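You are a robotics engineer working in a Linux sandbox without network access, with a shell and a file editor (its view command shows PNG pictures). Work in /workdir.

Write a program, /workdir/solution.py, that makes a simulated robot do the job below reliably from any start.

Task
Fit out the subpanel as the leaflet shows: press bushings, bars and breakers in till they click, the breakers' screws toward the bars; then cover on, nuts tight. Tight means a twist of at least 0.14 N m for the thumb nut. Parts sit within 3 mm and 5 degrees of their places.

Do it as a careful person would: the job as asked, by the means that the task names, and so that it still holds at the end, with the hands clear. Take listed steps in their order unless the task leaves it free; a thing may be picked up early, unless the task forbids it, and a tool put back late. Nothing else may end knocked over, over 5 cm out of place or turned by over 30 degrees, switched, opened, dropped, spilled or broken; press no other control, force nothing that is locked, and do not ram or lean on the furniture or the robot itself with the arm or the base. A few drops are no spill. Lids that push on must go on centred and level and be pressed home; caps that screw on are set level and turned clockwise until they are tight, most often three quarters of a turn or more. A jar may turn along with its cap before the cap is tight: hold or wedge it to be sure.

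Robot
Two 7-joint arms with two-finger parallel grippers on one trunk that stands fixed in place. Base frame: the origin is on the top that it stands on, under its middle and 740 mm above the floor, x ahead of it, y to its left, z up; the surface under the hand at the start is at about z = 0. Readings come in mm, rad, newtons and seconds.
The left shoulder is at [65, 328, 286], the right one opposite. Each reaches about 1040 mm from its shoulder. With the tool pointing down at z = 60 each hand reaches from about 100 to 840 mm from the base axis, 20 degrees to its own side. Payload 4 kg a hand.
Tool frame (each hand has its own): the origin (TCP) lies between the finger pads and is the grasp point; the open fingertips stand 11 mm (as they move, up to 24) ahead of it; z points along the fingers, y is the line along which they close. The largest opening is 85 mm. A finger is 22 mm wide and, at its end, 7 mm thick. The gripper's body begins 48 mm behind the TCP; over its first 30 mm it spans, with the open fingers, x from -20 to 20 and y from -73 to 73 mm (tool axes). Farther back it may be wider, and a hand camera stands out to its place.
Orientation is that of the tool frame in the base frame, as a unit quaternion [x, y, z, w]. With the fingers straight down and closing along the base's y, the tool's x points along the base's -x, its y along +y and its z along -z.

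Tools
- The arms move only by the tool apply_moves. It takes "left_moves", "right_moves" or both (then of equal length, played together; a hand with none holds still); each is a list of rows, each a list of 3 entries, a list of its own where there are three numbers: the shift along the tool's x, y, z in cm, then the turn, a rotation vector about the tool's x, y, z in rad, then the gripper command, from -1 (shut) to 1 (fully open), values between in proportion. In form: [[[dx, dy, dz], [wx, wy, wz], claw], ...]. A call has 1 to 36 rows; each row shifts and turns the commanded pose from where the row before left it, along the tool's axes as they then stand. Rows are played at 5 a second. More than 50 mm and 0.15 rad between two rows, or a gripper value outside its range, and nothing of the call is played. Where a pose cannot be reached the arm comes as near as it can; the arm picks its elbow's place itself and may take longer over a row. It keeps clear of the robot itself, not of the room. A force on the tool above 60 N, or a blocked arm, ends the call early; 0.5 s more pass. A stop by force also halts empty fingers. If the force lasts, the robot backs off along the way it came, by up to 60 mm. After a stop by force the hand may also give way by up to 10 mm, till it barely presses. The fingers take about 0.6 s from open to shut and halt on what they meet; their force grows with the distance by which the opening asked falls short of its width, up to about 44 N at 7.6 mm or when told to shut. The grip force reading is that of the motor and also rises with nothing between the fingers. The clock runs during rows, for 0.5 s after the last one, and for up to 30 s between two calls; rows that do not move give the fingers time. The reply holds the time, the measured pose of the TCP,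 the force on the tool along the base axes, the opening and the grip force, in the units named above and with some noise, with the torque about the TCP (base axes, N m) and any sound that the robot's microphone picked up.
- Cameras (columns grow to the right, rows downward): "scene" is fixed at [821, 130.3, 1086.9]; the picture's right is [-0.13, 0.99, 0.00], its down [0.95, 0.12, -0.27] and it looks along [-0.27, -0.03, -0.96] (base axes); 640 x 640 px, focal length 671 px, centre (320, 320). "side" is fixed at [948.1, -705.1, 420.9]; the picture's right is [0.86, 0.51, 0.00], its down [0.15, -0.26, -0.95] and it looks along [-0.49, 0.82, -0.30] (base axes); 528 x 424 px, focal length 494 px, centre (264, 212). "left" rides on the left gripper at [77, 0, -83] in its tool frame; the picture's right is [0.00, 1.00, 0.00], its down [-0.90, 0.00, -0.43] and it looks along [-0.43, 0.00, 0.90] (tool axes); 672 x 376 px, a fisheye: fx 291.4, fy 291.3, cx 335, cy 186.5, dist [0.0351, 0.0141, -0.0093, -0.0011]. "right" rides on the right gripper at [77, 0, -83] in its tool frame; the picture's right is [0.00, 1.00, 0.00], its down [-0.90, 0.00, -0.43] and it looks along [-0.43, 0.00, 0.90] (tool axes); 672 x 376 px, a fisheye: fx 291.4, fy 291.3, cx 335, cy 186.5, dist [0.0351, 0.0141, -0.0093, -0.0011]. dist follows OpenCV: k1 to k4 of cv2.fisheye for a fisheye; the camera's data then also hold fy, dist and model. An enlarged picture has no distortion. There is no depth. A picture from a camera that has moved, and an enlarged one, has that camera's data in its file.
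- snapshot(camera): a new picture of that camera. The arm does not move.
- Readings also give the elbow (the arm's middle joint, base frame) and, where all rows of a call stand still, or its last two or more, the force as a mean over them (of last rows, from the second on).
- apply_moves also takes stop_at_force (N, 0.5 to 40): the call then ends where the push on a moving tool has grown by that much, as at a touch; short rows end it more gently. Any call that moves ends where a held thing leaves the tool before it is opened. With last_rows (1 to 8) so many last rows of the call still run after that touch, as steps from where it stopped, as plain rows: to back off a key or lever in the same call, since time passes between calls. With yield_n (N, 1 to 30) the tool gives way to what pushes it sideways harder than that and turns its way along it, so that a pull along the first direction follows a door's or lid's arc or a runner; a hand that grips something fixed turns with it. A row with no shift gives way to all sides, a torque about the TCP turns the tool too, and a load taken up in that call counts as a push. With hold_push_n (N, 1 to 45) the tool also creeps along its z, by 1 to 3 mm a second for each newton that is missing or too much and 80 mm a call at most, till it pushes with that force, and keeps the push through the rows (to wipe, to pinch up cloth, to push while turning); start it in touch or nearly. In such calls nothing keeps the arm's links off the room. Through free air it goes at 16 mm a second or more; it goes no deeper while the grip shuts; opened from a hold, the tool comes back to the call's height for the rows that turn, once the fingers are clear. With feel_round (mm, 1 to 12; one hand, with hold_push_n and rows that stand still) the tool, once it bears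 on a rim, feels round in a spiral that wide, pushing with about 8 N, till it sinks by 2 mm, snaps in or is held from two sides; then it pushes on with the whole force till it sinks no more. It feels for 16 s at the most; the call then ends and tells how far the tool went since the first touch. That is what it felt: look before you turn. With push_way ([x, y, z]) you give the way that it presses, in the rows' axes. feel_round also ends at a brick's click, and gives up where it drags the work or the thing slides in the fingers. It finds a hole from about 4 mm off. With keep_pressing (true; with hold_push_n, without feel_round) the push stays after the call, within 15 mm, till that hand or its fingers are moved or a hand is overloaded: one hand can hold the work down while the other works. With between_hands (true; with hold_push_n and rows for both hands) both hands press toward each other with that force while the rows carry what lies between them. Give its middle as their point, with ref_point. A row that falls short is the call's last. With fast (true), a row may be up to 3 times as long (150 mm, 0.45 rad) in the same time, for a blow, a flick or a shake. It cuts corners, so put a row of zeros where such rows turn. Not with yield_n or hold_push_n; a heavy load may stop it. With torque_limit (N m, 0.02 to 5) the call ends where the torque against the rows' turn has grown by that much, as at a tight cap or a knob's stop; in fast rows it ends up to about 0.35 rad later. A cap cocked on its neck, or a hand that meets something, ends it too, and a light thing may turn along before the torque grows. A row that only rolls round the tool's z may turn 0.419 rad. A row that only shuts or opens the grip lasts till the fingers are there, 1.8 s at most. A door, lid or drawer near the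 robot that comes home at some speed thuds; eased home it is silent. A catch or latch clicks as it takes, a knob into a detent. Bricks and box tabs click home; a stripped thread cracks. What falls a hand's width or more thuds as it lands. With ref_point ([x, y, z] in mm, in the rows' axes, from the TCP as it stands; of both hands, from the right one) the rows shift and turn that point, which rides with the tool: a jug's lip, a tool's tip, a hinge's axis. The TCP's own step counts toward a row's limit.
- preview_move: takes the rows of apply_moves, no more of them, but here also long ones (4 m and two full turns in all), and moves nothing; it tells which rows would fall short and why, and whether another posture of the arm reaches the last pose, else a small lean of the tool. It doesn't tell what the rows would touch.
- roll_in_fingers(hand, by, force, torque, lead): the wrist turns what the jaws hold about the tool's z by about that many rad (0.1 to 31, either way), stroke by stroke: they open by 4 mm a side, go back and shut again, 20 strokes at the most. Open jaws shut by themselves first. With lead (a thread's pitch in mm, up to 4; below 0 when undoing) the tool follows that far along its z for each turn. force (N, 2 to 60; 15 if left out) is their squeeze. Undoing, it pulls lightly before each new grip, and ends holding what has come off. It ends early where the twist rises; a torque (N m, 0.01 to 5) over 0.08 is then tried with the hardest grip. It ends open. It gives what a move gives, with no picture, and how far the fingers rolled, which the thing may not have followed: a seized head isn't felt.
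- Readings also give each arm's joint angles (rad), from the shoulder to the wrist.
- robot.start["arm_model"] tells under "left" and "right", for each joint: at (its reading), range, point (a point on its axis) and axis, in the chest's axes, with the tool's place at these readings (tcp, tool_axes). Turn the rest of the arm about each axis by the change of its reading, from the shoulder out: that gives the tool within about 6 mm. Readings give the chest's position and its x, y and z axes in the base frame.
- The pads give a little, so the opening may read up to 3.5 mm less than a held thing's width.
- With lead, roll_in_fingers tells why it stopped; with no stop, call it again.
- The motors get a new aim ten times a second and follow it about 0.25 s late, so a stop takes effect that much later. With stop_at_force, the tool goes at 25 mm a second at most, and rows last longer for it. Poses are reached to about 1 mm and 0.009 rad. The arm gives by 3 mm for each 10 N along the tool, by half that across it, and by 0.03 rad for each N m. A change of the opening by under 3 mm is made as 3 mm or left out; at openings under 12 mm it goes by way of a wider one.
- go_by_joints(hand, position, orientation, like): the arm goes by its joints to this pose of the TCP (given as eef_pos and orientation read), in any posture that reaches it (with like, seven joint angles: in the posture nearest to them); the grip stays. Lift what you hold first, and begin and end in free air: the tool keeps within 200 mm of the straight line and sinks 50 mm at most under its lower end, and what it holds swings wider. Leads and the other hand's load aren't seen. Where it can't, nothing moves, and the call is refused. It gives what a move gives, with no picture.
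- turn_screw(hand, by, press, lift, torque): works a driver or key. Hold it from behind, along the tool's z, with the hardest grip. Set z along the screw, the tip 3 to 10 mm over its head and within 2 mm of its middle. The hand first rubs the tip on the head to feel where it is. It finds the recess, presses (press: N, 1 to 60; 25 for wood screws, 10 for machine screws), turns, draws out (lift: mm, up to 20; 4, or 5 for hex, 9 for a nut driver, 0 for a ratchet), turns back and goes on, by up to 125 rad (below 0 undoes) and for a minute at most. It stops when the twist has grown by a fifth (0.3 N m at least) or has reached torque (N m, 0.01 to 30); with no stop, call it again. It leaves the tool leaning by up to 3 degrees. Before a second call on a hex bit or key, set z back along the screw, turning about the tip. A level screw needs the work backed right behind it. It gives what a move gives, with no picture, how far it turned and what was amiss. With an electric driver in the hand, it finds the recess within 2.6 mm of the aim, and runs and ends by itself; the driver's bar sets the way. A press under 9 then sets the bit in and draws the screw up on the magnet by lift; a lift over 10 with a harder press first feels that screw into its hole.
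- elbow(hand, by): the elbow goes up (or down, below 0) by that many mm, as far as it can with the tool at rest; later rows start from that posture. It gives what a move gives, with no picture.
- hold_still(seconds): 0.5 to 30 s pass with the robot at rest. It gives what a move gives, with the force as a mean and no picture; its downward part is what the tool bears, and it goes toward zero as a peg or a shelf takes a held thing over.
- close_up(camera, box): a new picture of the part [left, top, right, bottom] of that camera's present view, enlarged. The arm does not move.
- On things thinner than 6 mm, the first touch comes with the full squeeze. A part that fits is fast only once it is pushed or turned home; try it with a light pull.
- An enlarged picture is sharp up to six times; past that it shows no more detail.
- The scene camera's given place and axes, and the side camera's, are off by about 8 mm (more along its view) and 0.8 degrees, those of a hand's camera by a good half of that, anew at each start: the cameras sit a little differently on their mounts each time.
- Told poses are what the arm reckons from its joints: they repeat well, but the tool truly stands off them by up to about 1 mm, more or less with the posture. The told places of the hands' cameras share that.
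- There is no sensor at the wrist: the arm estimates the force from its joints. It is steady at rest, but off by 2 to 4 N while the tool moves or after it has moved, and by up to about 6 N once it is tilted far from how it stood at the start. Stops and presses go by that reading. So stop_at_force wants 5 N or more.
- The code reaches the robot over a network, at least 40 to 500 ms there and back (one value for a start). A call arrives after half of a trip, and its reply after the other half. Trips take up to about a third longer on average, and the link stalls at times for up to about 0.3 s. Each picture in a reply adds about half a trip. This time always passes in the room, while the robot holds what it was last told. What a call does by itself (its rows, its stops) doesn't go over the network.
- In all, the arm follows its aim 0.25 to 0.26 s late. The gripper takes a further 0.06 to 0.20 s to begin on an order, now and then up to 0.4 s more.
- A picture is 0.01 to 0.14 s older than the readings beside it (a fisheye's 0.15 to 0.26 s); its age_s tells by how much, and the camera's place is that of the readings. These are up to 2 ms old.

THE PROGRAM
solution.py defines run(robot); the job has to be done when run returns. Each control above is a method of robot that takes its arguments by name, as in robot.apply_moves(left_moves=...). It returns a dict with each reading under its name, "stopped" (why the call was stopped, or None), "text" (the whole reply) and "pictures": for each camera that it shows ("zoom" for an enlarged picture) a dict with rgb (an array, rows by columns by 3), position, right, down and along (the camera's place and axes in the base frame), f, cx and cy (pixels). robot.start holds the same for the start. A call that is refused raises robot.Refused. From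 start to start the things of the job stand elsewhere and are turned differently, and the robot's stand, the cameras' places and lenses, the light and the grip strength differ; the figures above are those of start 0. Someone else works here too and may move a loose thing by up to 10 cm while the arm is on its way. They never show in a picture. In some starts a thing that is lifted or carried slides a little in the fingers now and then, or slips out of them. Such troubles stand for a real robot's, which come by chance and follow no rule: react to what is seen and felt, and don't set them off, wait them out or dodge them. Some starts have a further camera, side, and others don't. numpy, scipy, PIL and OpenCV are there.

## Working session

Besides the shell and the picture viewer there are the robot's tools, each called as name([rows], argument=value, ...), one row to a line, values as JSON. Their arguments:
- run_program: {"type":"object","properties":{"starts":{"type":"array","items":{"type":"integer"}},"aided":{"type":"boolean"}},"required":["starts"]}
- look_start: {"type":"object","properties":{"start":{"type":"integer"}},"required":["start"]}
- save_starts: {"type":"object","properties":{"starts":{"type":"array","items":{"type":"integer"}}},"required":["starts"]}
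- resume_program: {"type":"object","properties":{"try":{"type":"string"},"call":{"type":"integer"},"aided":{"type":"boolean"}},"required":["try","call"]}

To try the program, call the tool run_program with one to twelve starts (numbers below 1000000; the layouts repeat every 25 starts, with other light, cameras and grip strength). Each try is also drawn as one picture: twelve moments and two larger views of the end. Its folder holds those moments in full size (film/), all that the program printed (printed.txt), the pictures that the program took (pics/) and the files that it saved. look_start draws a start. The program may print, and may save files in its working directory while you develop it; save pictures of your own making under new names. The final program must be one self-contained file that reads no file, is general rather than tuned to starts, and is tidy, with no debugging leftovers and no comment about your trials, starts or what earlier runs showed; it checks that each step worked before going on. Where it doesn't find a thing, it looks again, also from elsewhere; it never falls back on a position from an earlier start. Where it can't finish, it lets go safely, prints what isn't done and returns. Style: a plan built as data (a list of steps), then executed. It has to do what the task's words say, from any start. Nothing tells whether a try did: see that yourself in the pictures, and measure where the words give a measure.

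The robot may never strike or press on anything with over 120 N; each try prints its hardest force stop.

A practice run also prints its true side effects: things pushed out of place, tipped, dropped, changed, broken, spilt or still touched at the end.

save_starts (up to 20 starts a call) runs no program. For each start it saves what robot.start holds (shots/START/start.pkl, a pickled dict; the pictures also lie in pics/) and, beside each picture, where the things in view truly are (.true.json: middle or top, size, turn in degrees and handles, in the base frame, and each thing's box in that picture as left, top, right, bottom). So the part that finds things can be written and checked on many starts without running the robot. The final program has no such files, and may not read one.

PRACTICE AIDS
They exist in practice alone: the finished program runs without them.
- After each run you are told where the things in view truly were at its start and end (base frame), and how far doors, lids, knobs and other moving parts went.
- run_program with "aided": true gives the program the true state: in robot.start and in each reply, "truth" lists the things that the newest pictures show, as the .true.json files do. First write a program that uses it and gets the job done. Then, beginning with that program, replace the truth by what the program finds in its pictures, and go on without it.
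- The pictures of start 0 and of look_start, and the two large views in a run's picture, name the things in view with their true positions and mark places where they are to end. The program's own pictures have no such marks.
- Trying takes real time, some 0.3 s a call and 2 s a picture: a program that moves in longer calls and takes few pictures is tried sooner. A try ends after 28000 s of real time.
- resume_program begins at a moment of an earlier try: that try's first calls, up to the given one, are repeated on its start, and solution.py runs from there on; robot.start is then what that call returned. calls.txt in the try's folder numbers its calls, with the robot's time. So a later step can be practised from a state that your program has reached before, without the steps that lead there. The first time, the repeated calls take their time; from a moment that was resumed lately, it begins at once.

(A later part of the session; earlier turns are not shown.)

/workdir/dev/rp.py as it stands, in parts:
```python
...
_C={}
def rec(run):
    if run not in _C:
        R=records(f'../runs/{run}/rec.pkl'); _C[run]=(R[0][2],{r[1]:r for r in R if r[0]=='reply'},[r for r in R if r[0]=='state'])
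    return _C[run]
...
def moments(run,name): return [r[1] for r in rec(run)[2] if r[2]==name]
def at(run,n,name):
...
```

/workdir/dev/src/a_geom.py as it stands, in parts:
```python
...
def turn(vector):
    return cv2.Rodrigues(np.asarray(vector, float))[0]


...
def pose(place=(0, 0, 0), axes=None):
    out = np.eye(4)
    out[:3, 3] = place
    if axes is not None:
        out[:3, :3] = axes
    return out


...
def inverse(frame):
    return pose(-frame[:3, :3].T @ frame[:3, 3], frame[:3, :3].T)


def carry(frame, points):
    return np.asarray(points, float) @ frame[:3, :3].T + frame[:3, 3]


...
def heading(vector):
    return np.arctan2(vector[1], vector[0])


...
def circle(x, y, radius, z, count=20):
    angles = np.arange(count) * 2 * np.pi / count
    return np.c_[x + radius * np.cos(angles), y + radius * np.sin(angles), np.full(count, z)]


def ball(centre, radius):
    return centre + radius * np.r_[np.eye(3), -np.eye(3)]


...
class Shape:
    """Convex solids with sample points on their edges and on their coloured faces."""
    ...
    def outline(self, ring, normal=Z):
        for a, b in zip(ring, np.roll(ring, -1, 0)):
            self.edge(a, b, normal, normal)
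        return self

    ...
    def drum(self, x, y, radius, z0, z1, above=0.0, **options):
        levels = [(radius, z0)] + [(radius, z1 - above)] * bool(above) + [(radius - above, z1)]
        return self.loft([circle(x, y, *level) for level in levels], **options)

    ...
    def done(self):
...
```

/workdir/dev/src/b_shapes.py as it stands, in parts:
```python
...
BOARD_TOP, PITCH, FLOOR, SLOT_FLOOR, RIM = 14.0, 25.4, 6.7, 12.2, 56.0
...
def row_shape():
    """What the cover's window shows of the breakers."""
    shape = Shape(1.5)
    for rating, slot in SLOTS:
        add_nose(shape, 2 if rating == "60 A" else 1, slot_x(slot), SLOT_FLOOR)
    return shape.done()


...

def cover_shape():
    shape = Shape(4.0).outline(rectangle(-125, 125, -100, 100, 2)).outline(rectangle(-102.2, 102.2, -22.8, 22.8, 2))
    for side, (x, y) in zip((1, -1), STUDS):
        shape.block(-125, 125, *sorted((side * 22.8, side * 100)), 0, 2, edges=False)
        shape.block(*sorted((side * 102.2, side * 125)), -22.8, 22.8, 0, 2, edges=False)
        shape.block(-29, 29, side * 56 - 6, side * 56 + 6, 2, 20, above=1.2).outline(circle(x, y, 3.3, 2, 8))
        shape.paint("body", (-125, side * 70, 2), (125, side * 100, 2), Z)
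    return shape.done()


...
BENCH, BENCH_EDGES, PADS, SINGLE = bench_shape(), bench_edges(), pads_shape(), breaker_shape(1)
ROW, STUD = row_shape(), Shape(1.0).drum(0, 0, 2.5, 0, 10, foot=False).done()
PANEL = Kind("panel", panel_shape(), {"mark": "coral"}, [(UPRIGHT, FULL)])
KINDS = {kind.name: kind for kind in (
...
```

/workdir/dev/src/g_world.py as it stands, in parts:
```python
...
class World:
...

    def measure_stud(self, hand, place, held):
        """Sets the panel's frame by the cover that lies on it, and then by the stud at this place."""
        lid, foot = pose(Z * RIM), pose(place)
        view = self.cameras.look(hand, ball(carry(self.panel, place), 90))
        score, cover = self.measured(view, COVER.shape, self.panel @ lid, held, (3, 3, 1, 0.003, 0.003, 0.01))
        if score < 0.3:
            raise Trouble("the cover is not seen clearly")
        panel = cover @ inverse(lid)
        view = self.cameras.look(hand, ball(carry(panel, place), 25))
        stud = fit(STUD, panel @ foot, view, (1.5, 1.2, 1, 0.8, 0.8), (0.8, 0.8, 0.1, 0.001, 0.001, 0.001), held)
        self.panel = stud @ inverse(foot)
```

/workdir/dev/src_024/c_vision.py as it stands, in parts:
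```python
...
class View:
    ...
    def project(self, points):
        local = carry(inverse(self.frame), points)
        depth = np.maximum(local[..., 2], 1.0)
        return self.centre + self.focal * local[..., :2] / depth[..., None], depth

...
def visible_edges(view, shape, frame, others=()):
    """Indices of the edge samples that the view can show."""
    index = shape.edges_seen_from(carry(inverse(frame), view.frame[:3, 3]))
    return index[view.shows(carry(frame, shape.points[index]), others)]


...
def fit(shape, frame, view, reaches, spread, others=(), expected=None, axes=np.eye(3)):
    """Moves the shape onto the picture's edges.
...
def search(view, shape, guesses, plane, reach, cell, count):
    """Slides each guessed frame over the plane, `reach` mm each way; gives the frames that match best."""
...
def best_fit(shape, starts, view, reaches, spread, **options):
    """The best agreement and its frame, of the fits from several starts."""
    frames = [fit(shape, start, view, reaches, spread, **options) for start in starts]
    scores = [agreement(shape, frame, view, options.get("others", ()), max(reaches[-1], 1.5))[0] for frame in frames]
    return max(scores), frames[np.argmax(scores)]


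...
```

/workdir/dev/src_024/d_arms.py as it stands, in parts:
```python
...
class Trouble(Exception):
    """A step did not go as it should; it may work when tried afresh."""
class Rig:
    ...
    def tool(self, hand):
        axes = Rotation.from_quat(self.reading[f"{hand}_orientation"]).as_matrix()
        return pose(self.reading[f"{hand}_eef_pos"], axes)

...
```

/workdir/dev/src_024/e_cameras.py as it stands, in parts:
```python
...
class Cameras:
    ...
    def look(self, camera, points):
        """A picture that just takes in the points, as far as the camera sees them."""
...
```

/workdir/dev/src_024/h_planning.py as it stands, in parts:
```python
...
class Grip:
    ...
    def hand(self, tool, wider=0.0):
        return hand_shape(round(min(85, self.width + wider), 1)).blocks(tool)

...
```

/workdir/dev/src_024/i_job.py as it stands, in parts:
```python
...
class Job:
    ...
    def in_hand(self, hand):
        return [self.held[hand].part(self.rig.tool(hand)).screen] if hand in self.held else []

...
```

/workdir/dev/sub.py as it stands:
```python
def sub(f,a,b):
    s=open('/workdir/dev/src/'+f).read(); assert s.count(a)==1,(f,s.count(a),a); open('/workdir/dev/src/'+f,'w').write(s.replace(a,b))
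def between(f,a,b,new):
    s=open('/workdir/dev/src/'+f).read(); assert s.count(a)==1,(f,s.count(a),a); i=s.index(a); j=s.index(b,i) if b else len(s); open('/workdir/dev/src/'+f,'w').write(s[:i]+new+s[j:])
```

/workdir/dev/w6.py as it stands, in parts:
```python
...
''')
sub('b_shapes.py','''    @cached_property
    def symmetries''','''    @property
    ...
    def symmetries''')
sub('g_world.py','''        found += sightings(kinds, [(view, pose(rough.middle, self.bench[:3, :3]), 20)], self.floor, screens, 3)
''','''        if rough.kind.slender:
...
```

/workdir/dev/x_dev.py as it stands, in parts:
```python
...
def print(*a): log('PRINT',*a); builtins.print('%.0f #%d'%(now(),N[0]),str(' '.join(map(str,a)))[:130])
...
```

View /workdir/dev/a.png

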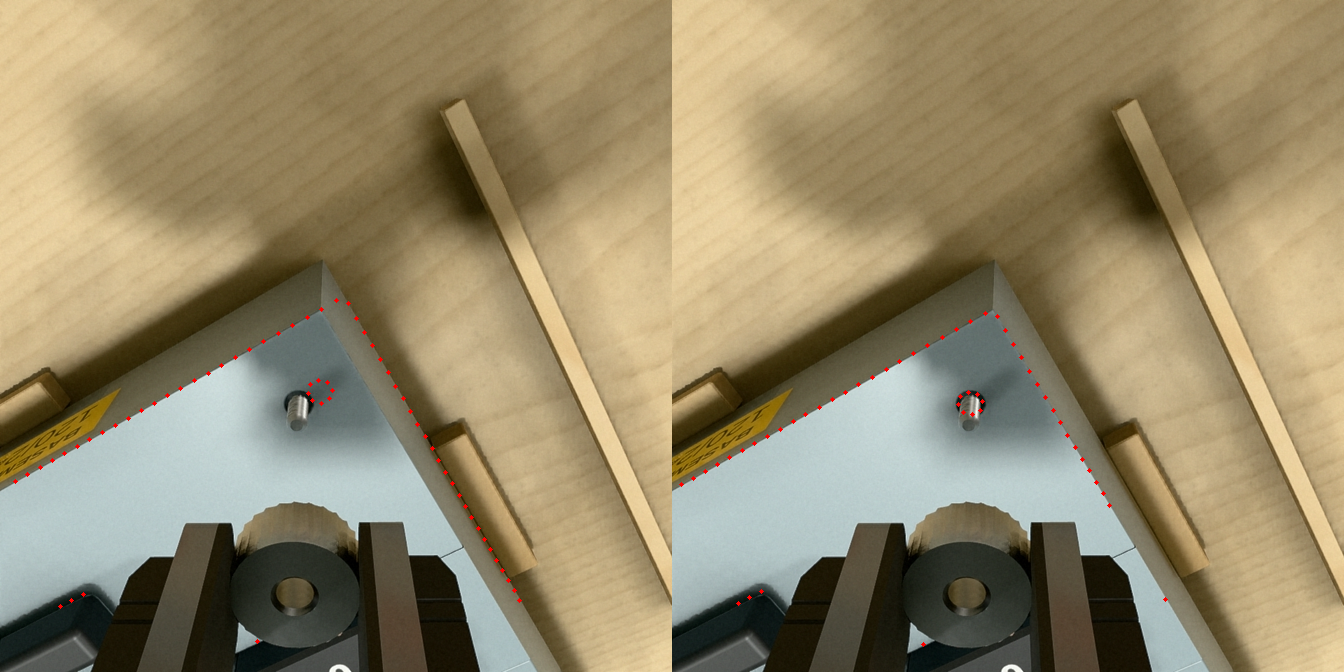

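```bash
cd /workdir/dev; cat > w7.py <<'EOF'
from sub import *
between('g_world.py','    def measure_stud(',None,'''    def measure_stud(self, hand, place, held):
        """Sets the panel's frame by the stud at this place, which is found by the cover's hole round it."""
        foot = pose(np.r_[self.panel[:2, 3], BOARD_TOP], turn(Z * heading(self.panel[:3, 0]))) @ pose(place)
        view, spread = self.cameras.look(hand, ball(foot[:3, 3], 28)), (0.8, 0.8, 0.1, 0.001, 0.001, 0.001)
        starts = [foot] + [frame for _, frame in search(view, STUD_IN_HOLE, [foot], foot, 10, 0.5, 5)]
        score, foot = best_fit(STUD_IN_HOLE, starts, view, (1.5, 1.2, 1), spread, others=held)
        if score < 0.4:
            raise Trouble("the stud is not seen clearly")
        self.panel = fit(STUD, foot, view, (1.2, 1, 0.8, 0.8), spread, held) @ pose(-np.array(place))
''')
sub('b_shapes.py','''ROW, STUD = row_shape(), Shape(1.0).drum(0, 0, 2.5, 0, 10, foot=False).done()
''','''ROW, STUD, STUD_IN_HOLE = row_shape(), stud_shape().done(), stud_shape().outline(circle(0, 0, 3.3, 0)).done()
''')
sub('b_shapes.py','''def cover_shape():''','''def stud_shape():
    return Shape(1.0).drum(0, 0, 2.5, 0, 10, foot=False)


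def cover_shape():''')
EOF
python w7.py; cat > t68.py <<'EOF'
from rp import *
from rp import _C
import re
ims=[]
for run in sorted(r for r in os.listdir('../runs') if re.match('02[34]',r)):
  R=rec(run)[1]
  for n in moments(run,'measure_stud'):
    j=at(run,n,'measure_stud'); hand,place=j.args[:2]; W=j.world; held=j.in_hand(hand); p0=W.panel; j.rig.robot.n+=1
    sc=[]; bf=best_fit
    import lib
    lib.best_fit=lambda *a,**k:(sc.append(bf(*a,**k)),sc[-1])[1]
    try: W.measure_stud(hand,place,held)
    except Trouble as e: print(e)
    lib.best_fit=bf; v=j.views[-1]
    ks=[m for m in R if m>n and R[m][2]=='roll_in_fingers']
    if not ks: continue
    x=R[ks[0]-1][3]; tool=pose(x[hand+'_eef_pos'],Rotation.from_quat(x[hand+'_orientation']).as_matrix()); went=carry(tool@inverse(j.held[hand].frame),0*Z)
    e=tool[:3,:3].T@(went-carry(W.panel,np.array(place)))
    print(run[2:],n,hand[0],'s%.2f'%sc[0][0],'went-new (tool axes)',e,'calls',ks[0]-n)
    im=v.rgb.copy(); f=W.panel@pose(place); px,_=v.project(carry(f,STUD.points[visible_edges(v,STUD,f,held)]))
    for a,b in px: cv2.circle(im,(int(a),int(b)),1,(255,0,0),-1)
    c=px.mean(0).astype(int); ims.append(np.array(Image.fromarray(im).crop((c[0]-75,c[1]-75,c[0]+75,c[1]+75))))
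  _C.clear()
ims+=[ims[0]*0]*(-len(ims)%11)
Image.fromarray(np.vstack([np.hstack(ims[k:k+11]) for k in range(0,len(ims),11)])).save('a.png')
EOF
OMP_NUM_THREADS=1 python t68.py
```

```text
3_start12 636 l s0.78 went-new (tool axes) [-0.4 -0.4 -4.7] calls 8
3_start12 664 l s0.84 went-new (tool axes) [-0.7 -0.2 -4.2] calls 8
3_start13 527 r s0.82 went-new (tool axes) [-1.2 -0.7 -4.1] calls 8
3_start13 579 r s0.83 went-new (tool axes) [-1.5 -0.7 -3.8] calls 8
3_start14 531 l s0.78 went-new (tool axes) [-1.3  0.1 -3.4] calls 17
3_start14 567 l s0.80 went-new (tool axes) [-0.7  0.5 -4.1] calls 8
3_start15 564 r s0.80 went-new (tool axes) [-1.5 -0.1 -3.6] calls 8
3_start15 592 r s0.82 went-new (tool axes) [-0.8 -0.4 -3.4] calls 8
3_start16 642 r s0.82 went-new (tool axes) [-0.6 -0.  -4.4] calls 8
3_start16 690 l s0.70 went-new (tool axes) [-2.6  0.5 -2.9] calls 26
3_start17 654 r s0.82 went-new (tool axes) [-0.6 -0.  -4.1] calls 8
3_start17 682 r s0.83 went-new (tool axes) [-0.1 -0.9 -4.1] calls 8
3_start2 905 l s0.81 went-new (tool axes) [-0.4 -0.1 -3.4] calls 8
3_start2 934 r s0.85 went-new (tool axes) [-0.5 -0.1 -3.6] calls 8
3_start3 705 l s0.77 went-new (tool axes) [-0.2  0.1 -3.2] calls 8
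3_start3 735 r s0.84 went-new (tool axes) [-0.7  0.  -4. ] calls 8
3_start9 521 l s0.79 went-new (tool axes) [-1.3  0.6 -3.3] calls 8
3_start9 572 l s0.79 went-new (tool axes) [ 588.5 -575.6 -245.7] calls 53
3_start9 617 r s0.79 went-new (tool axes) [-1.  -0.3 -4.3] calls 8
4_start26 737 l s0.78 went-new (tool axes) [-1.  -0.5 -3.4] calls 8
4_start26 765 l s0.80 went-new (tool axes) [-0.6 -0.4 -4.1] calls 17
4_start27 620 l s0.77 went-new (tool axes) [-0.2  0.2 -4. ] calls 8
4_start27 652 r s0.84 went-new (tool axes) [-0.4 -0.1 -3.8] calls 8
4_start29 589 l s0.79 went-new (tool axes) [-1.2  0.3 -3.4] calls 8
4_start29 619 r s0.78 went-new (tool axes) [-0.2  0.6 -4.4] calls 14
4_start30 754 r s0.84 went-new (tool axes) [ 0.   0.1 -4.4] calls 8
4_start30 782 r s0.83 went-new (tool axes) [-0.8 -0.2 -4.2] calls 8
4_start31 571 l s0.72 went-new (tool axes) [-5.4 -0.6 -3.2] calls 17
4_start31 609 l s0.78 went-new (tool axes) [-1.1 -0.8 -2.6] calls 17
4_start32 496 l s0.83 went-new (tool axes) [-1.2 -0.4 -3.3] calls 8
4_start32 526 r s0.77 went-new (tool axes) [-0.4 -0.2 -2.9] calls 35
4_start41 581 r s0.81 went-new (tool axes) [-2.4 -0.3 -2.6] calls 8
4_start41 624 l s0.73 went-new (tool axes) [-1.6 -0.2 -4.1] calls 8
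4_start45 566 l s0.77 went-new (tool axes) [ 0.2  0.2 -3.8] calls 8
4_start45 596 r s0.80 went-new (tool axes) [-0.7 -0.2 -4. ] calls 8
4_start47 575 l s0.76 went-new (tool axes) [-0.4  0.  -4.6] calls 11
4_start47 608 r s0.85 went-new (tool axes) [-0.8 -0.2 -3.9] calls 8
4_start48 602 l s0.81 went-new (tool axes) [-1.7  0.7 -1.9] calls 8
4_start48 633 r s0.85 went-new (tool axes) [-1.1 -0.1 -4.2] calls 8
4_start49 556 l s0.77 went-new (tool axes) [-0.8  1.2 -3.1] calls 8
4_start49 584 l s0.81 went-new (tool axes) [-1.2  0.6 -4.4] calls 8
```

View /workdir/dev/a.png

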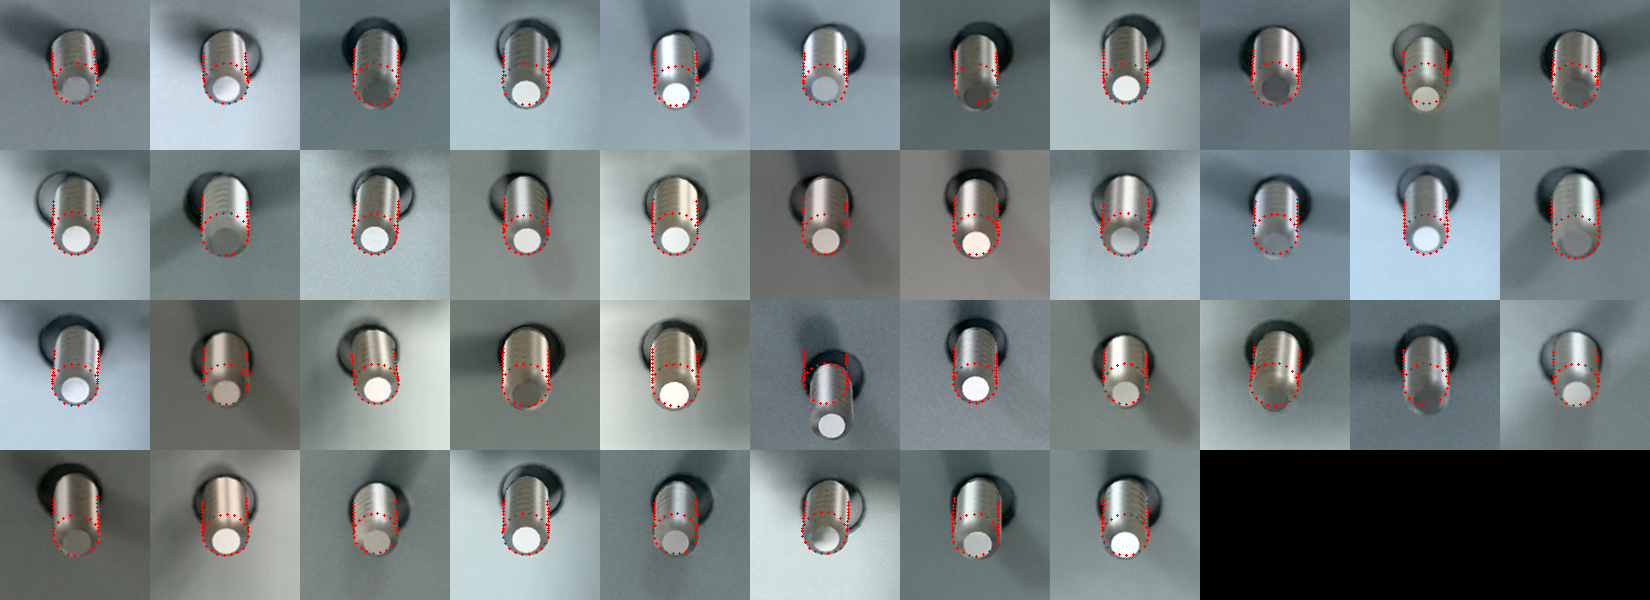

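```bash
cd /workdir; ls dev dev/src runs | head -150; wc dev/src/*.py
```

```text
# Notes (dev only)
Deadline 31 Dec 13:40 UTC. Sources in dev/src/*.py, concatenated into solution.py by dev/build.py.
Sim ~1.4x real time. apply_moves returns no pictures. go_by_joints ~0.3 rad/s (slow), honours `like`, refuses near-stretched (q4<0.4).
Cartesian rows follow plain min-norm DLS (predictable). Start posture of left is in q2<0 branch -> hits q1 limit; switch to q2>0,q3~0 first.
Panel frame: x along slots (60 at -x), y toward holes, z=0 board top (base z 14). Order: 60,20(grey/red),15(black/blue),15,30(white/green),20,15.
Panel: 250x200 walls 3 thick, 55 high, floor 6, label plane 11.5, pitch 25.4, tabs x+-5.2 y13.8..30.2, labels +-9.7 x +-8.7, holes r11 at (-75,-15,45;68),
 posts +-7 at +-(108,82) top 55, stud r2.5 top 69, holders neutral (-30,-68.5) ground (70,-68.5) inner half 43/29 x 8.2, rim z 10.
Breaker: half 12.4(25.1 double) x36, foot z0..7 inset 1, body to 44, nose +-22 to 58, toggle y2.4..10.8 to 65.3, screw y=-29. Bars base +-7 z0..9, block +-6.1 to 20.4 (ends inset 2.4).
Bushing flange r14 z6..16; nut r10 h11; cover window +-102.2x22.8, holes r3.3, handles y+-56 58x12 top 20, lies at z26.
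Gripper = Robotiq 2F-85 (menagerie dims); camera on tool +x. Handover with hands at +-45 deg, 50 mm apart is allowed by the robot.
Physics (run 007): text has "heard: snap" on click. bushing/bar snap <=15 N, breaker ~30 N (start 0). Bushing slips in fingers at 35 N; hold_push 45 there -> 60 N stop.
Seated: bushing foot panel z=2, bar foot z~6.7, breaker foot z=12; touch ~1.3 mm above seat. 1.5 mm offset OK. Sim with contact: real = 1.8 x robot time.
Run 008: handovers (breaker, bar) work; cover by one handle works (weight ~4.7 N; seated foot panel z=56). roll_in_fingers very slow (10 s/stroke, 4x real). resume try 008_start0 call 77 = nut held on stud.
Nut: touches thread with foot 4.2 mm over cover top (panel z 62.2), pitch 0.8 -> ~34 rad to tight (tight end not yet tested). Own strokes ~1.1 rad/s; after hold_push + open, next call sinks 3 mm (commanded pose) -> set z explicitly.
run_program runs starts in PARALLEL (>=4). Reply costs ~1.1k tokens/start + printed tail -> log to file, print little.
dev:
a.png
b.png
base.py
base_a.pkl
base_b.pkl
boxfit.pkl
brief.sh
build.py
c.png
cal0.py
cal1.py
cat.py
d5.pkl
d6.pkl
e1.py
e2.py
e3.py
e4.py
e5.py
e6.py
fake.py
fbox.py
fitdims.py
fparts.py
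fparts2.py
g.py
inhand.pkl
kin0.py
lib.py
m0.png
m1.pkl
m12.png
m18.png
m24.png
m6.png
mont.py
n1_a.pkl
n1_b.pkl
n2_a.pkl
n2_b.pkl
n3_a.pkl
n3_b.pkl
o1.txt
o2.txt
prep.py
prof.py
r10.sh
r65.sh
rect.py
rf.sh
rp.py
show.py
src
src_021b
src_022
src_023
src_023b
src_024
sub.py
t1.py
t10.py
t11.py
t12.py
t13.py
t14.py
t15.py
t16.py
t17.py
t18.py
t19.py
t2.py
t20.py
t21.py
t22.py
t23.py
t24.py
t25.py
t26.py
t27.py
t28.py
t29.py
t3.py
t30.py
t31.py
t32.py
t33.py
t34.py
t35.py
t36.py
t37.py
t38.py
t39.py
t4.py
t40.py
t41.py
t42.py
t43.py
t44.py
t45.py
t46.py
t47.py
t48.py
t49.py
t5.py
t50.py
t51.py
t52.py
t53.py
t54.py
t55.py
t56.py
t57.py
t58.py
t59.py
t6.py
t60.py
t61.py
t62.py
t63.py
t64.py
t65.py
t66.py
t67.py
t68.py
t69.py
t7.py
t8.py
t9.py
t_gxz.png
t_gy10.png
t_gy25.png
t_gy47.png
t_gy85.png
touch.pkl
tr.py
v0.pkl
w1.py
w2.py
w3.py
w4.py
w5.py
w6.py
w7.py
x1.py
x2.py
x3.py
x4.py
x5.py
x6.py
   246   1249  10065 dev/src/a_geom.py
   294   1969  13470 dev/src/b_shapes.py
   280   1941  15195 dev/src/c_vision.py
   250   1442  12585 dev/src/d_arms.py
    60    383   3458 dev/src/e_cameras.py
   266   1823  13454 dev/src/f_finding.py
   273   1696  14691 dev/src/g_world.py
   282   1862  15006 dev/src/h_planning.py
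   561   2601  25776 dev/src/i_job.py
  2512  14966 123700 total
```

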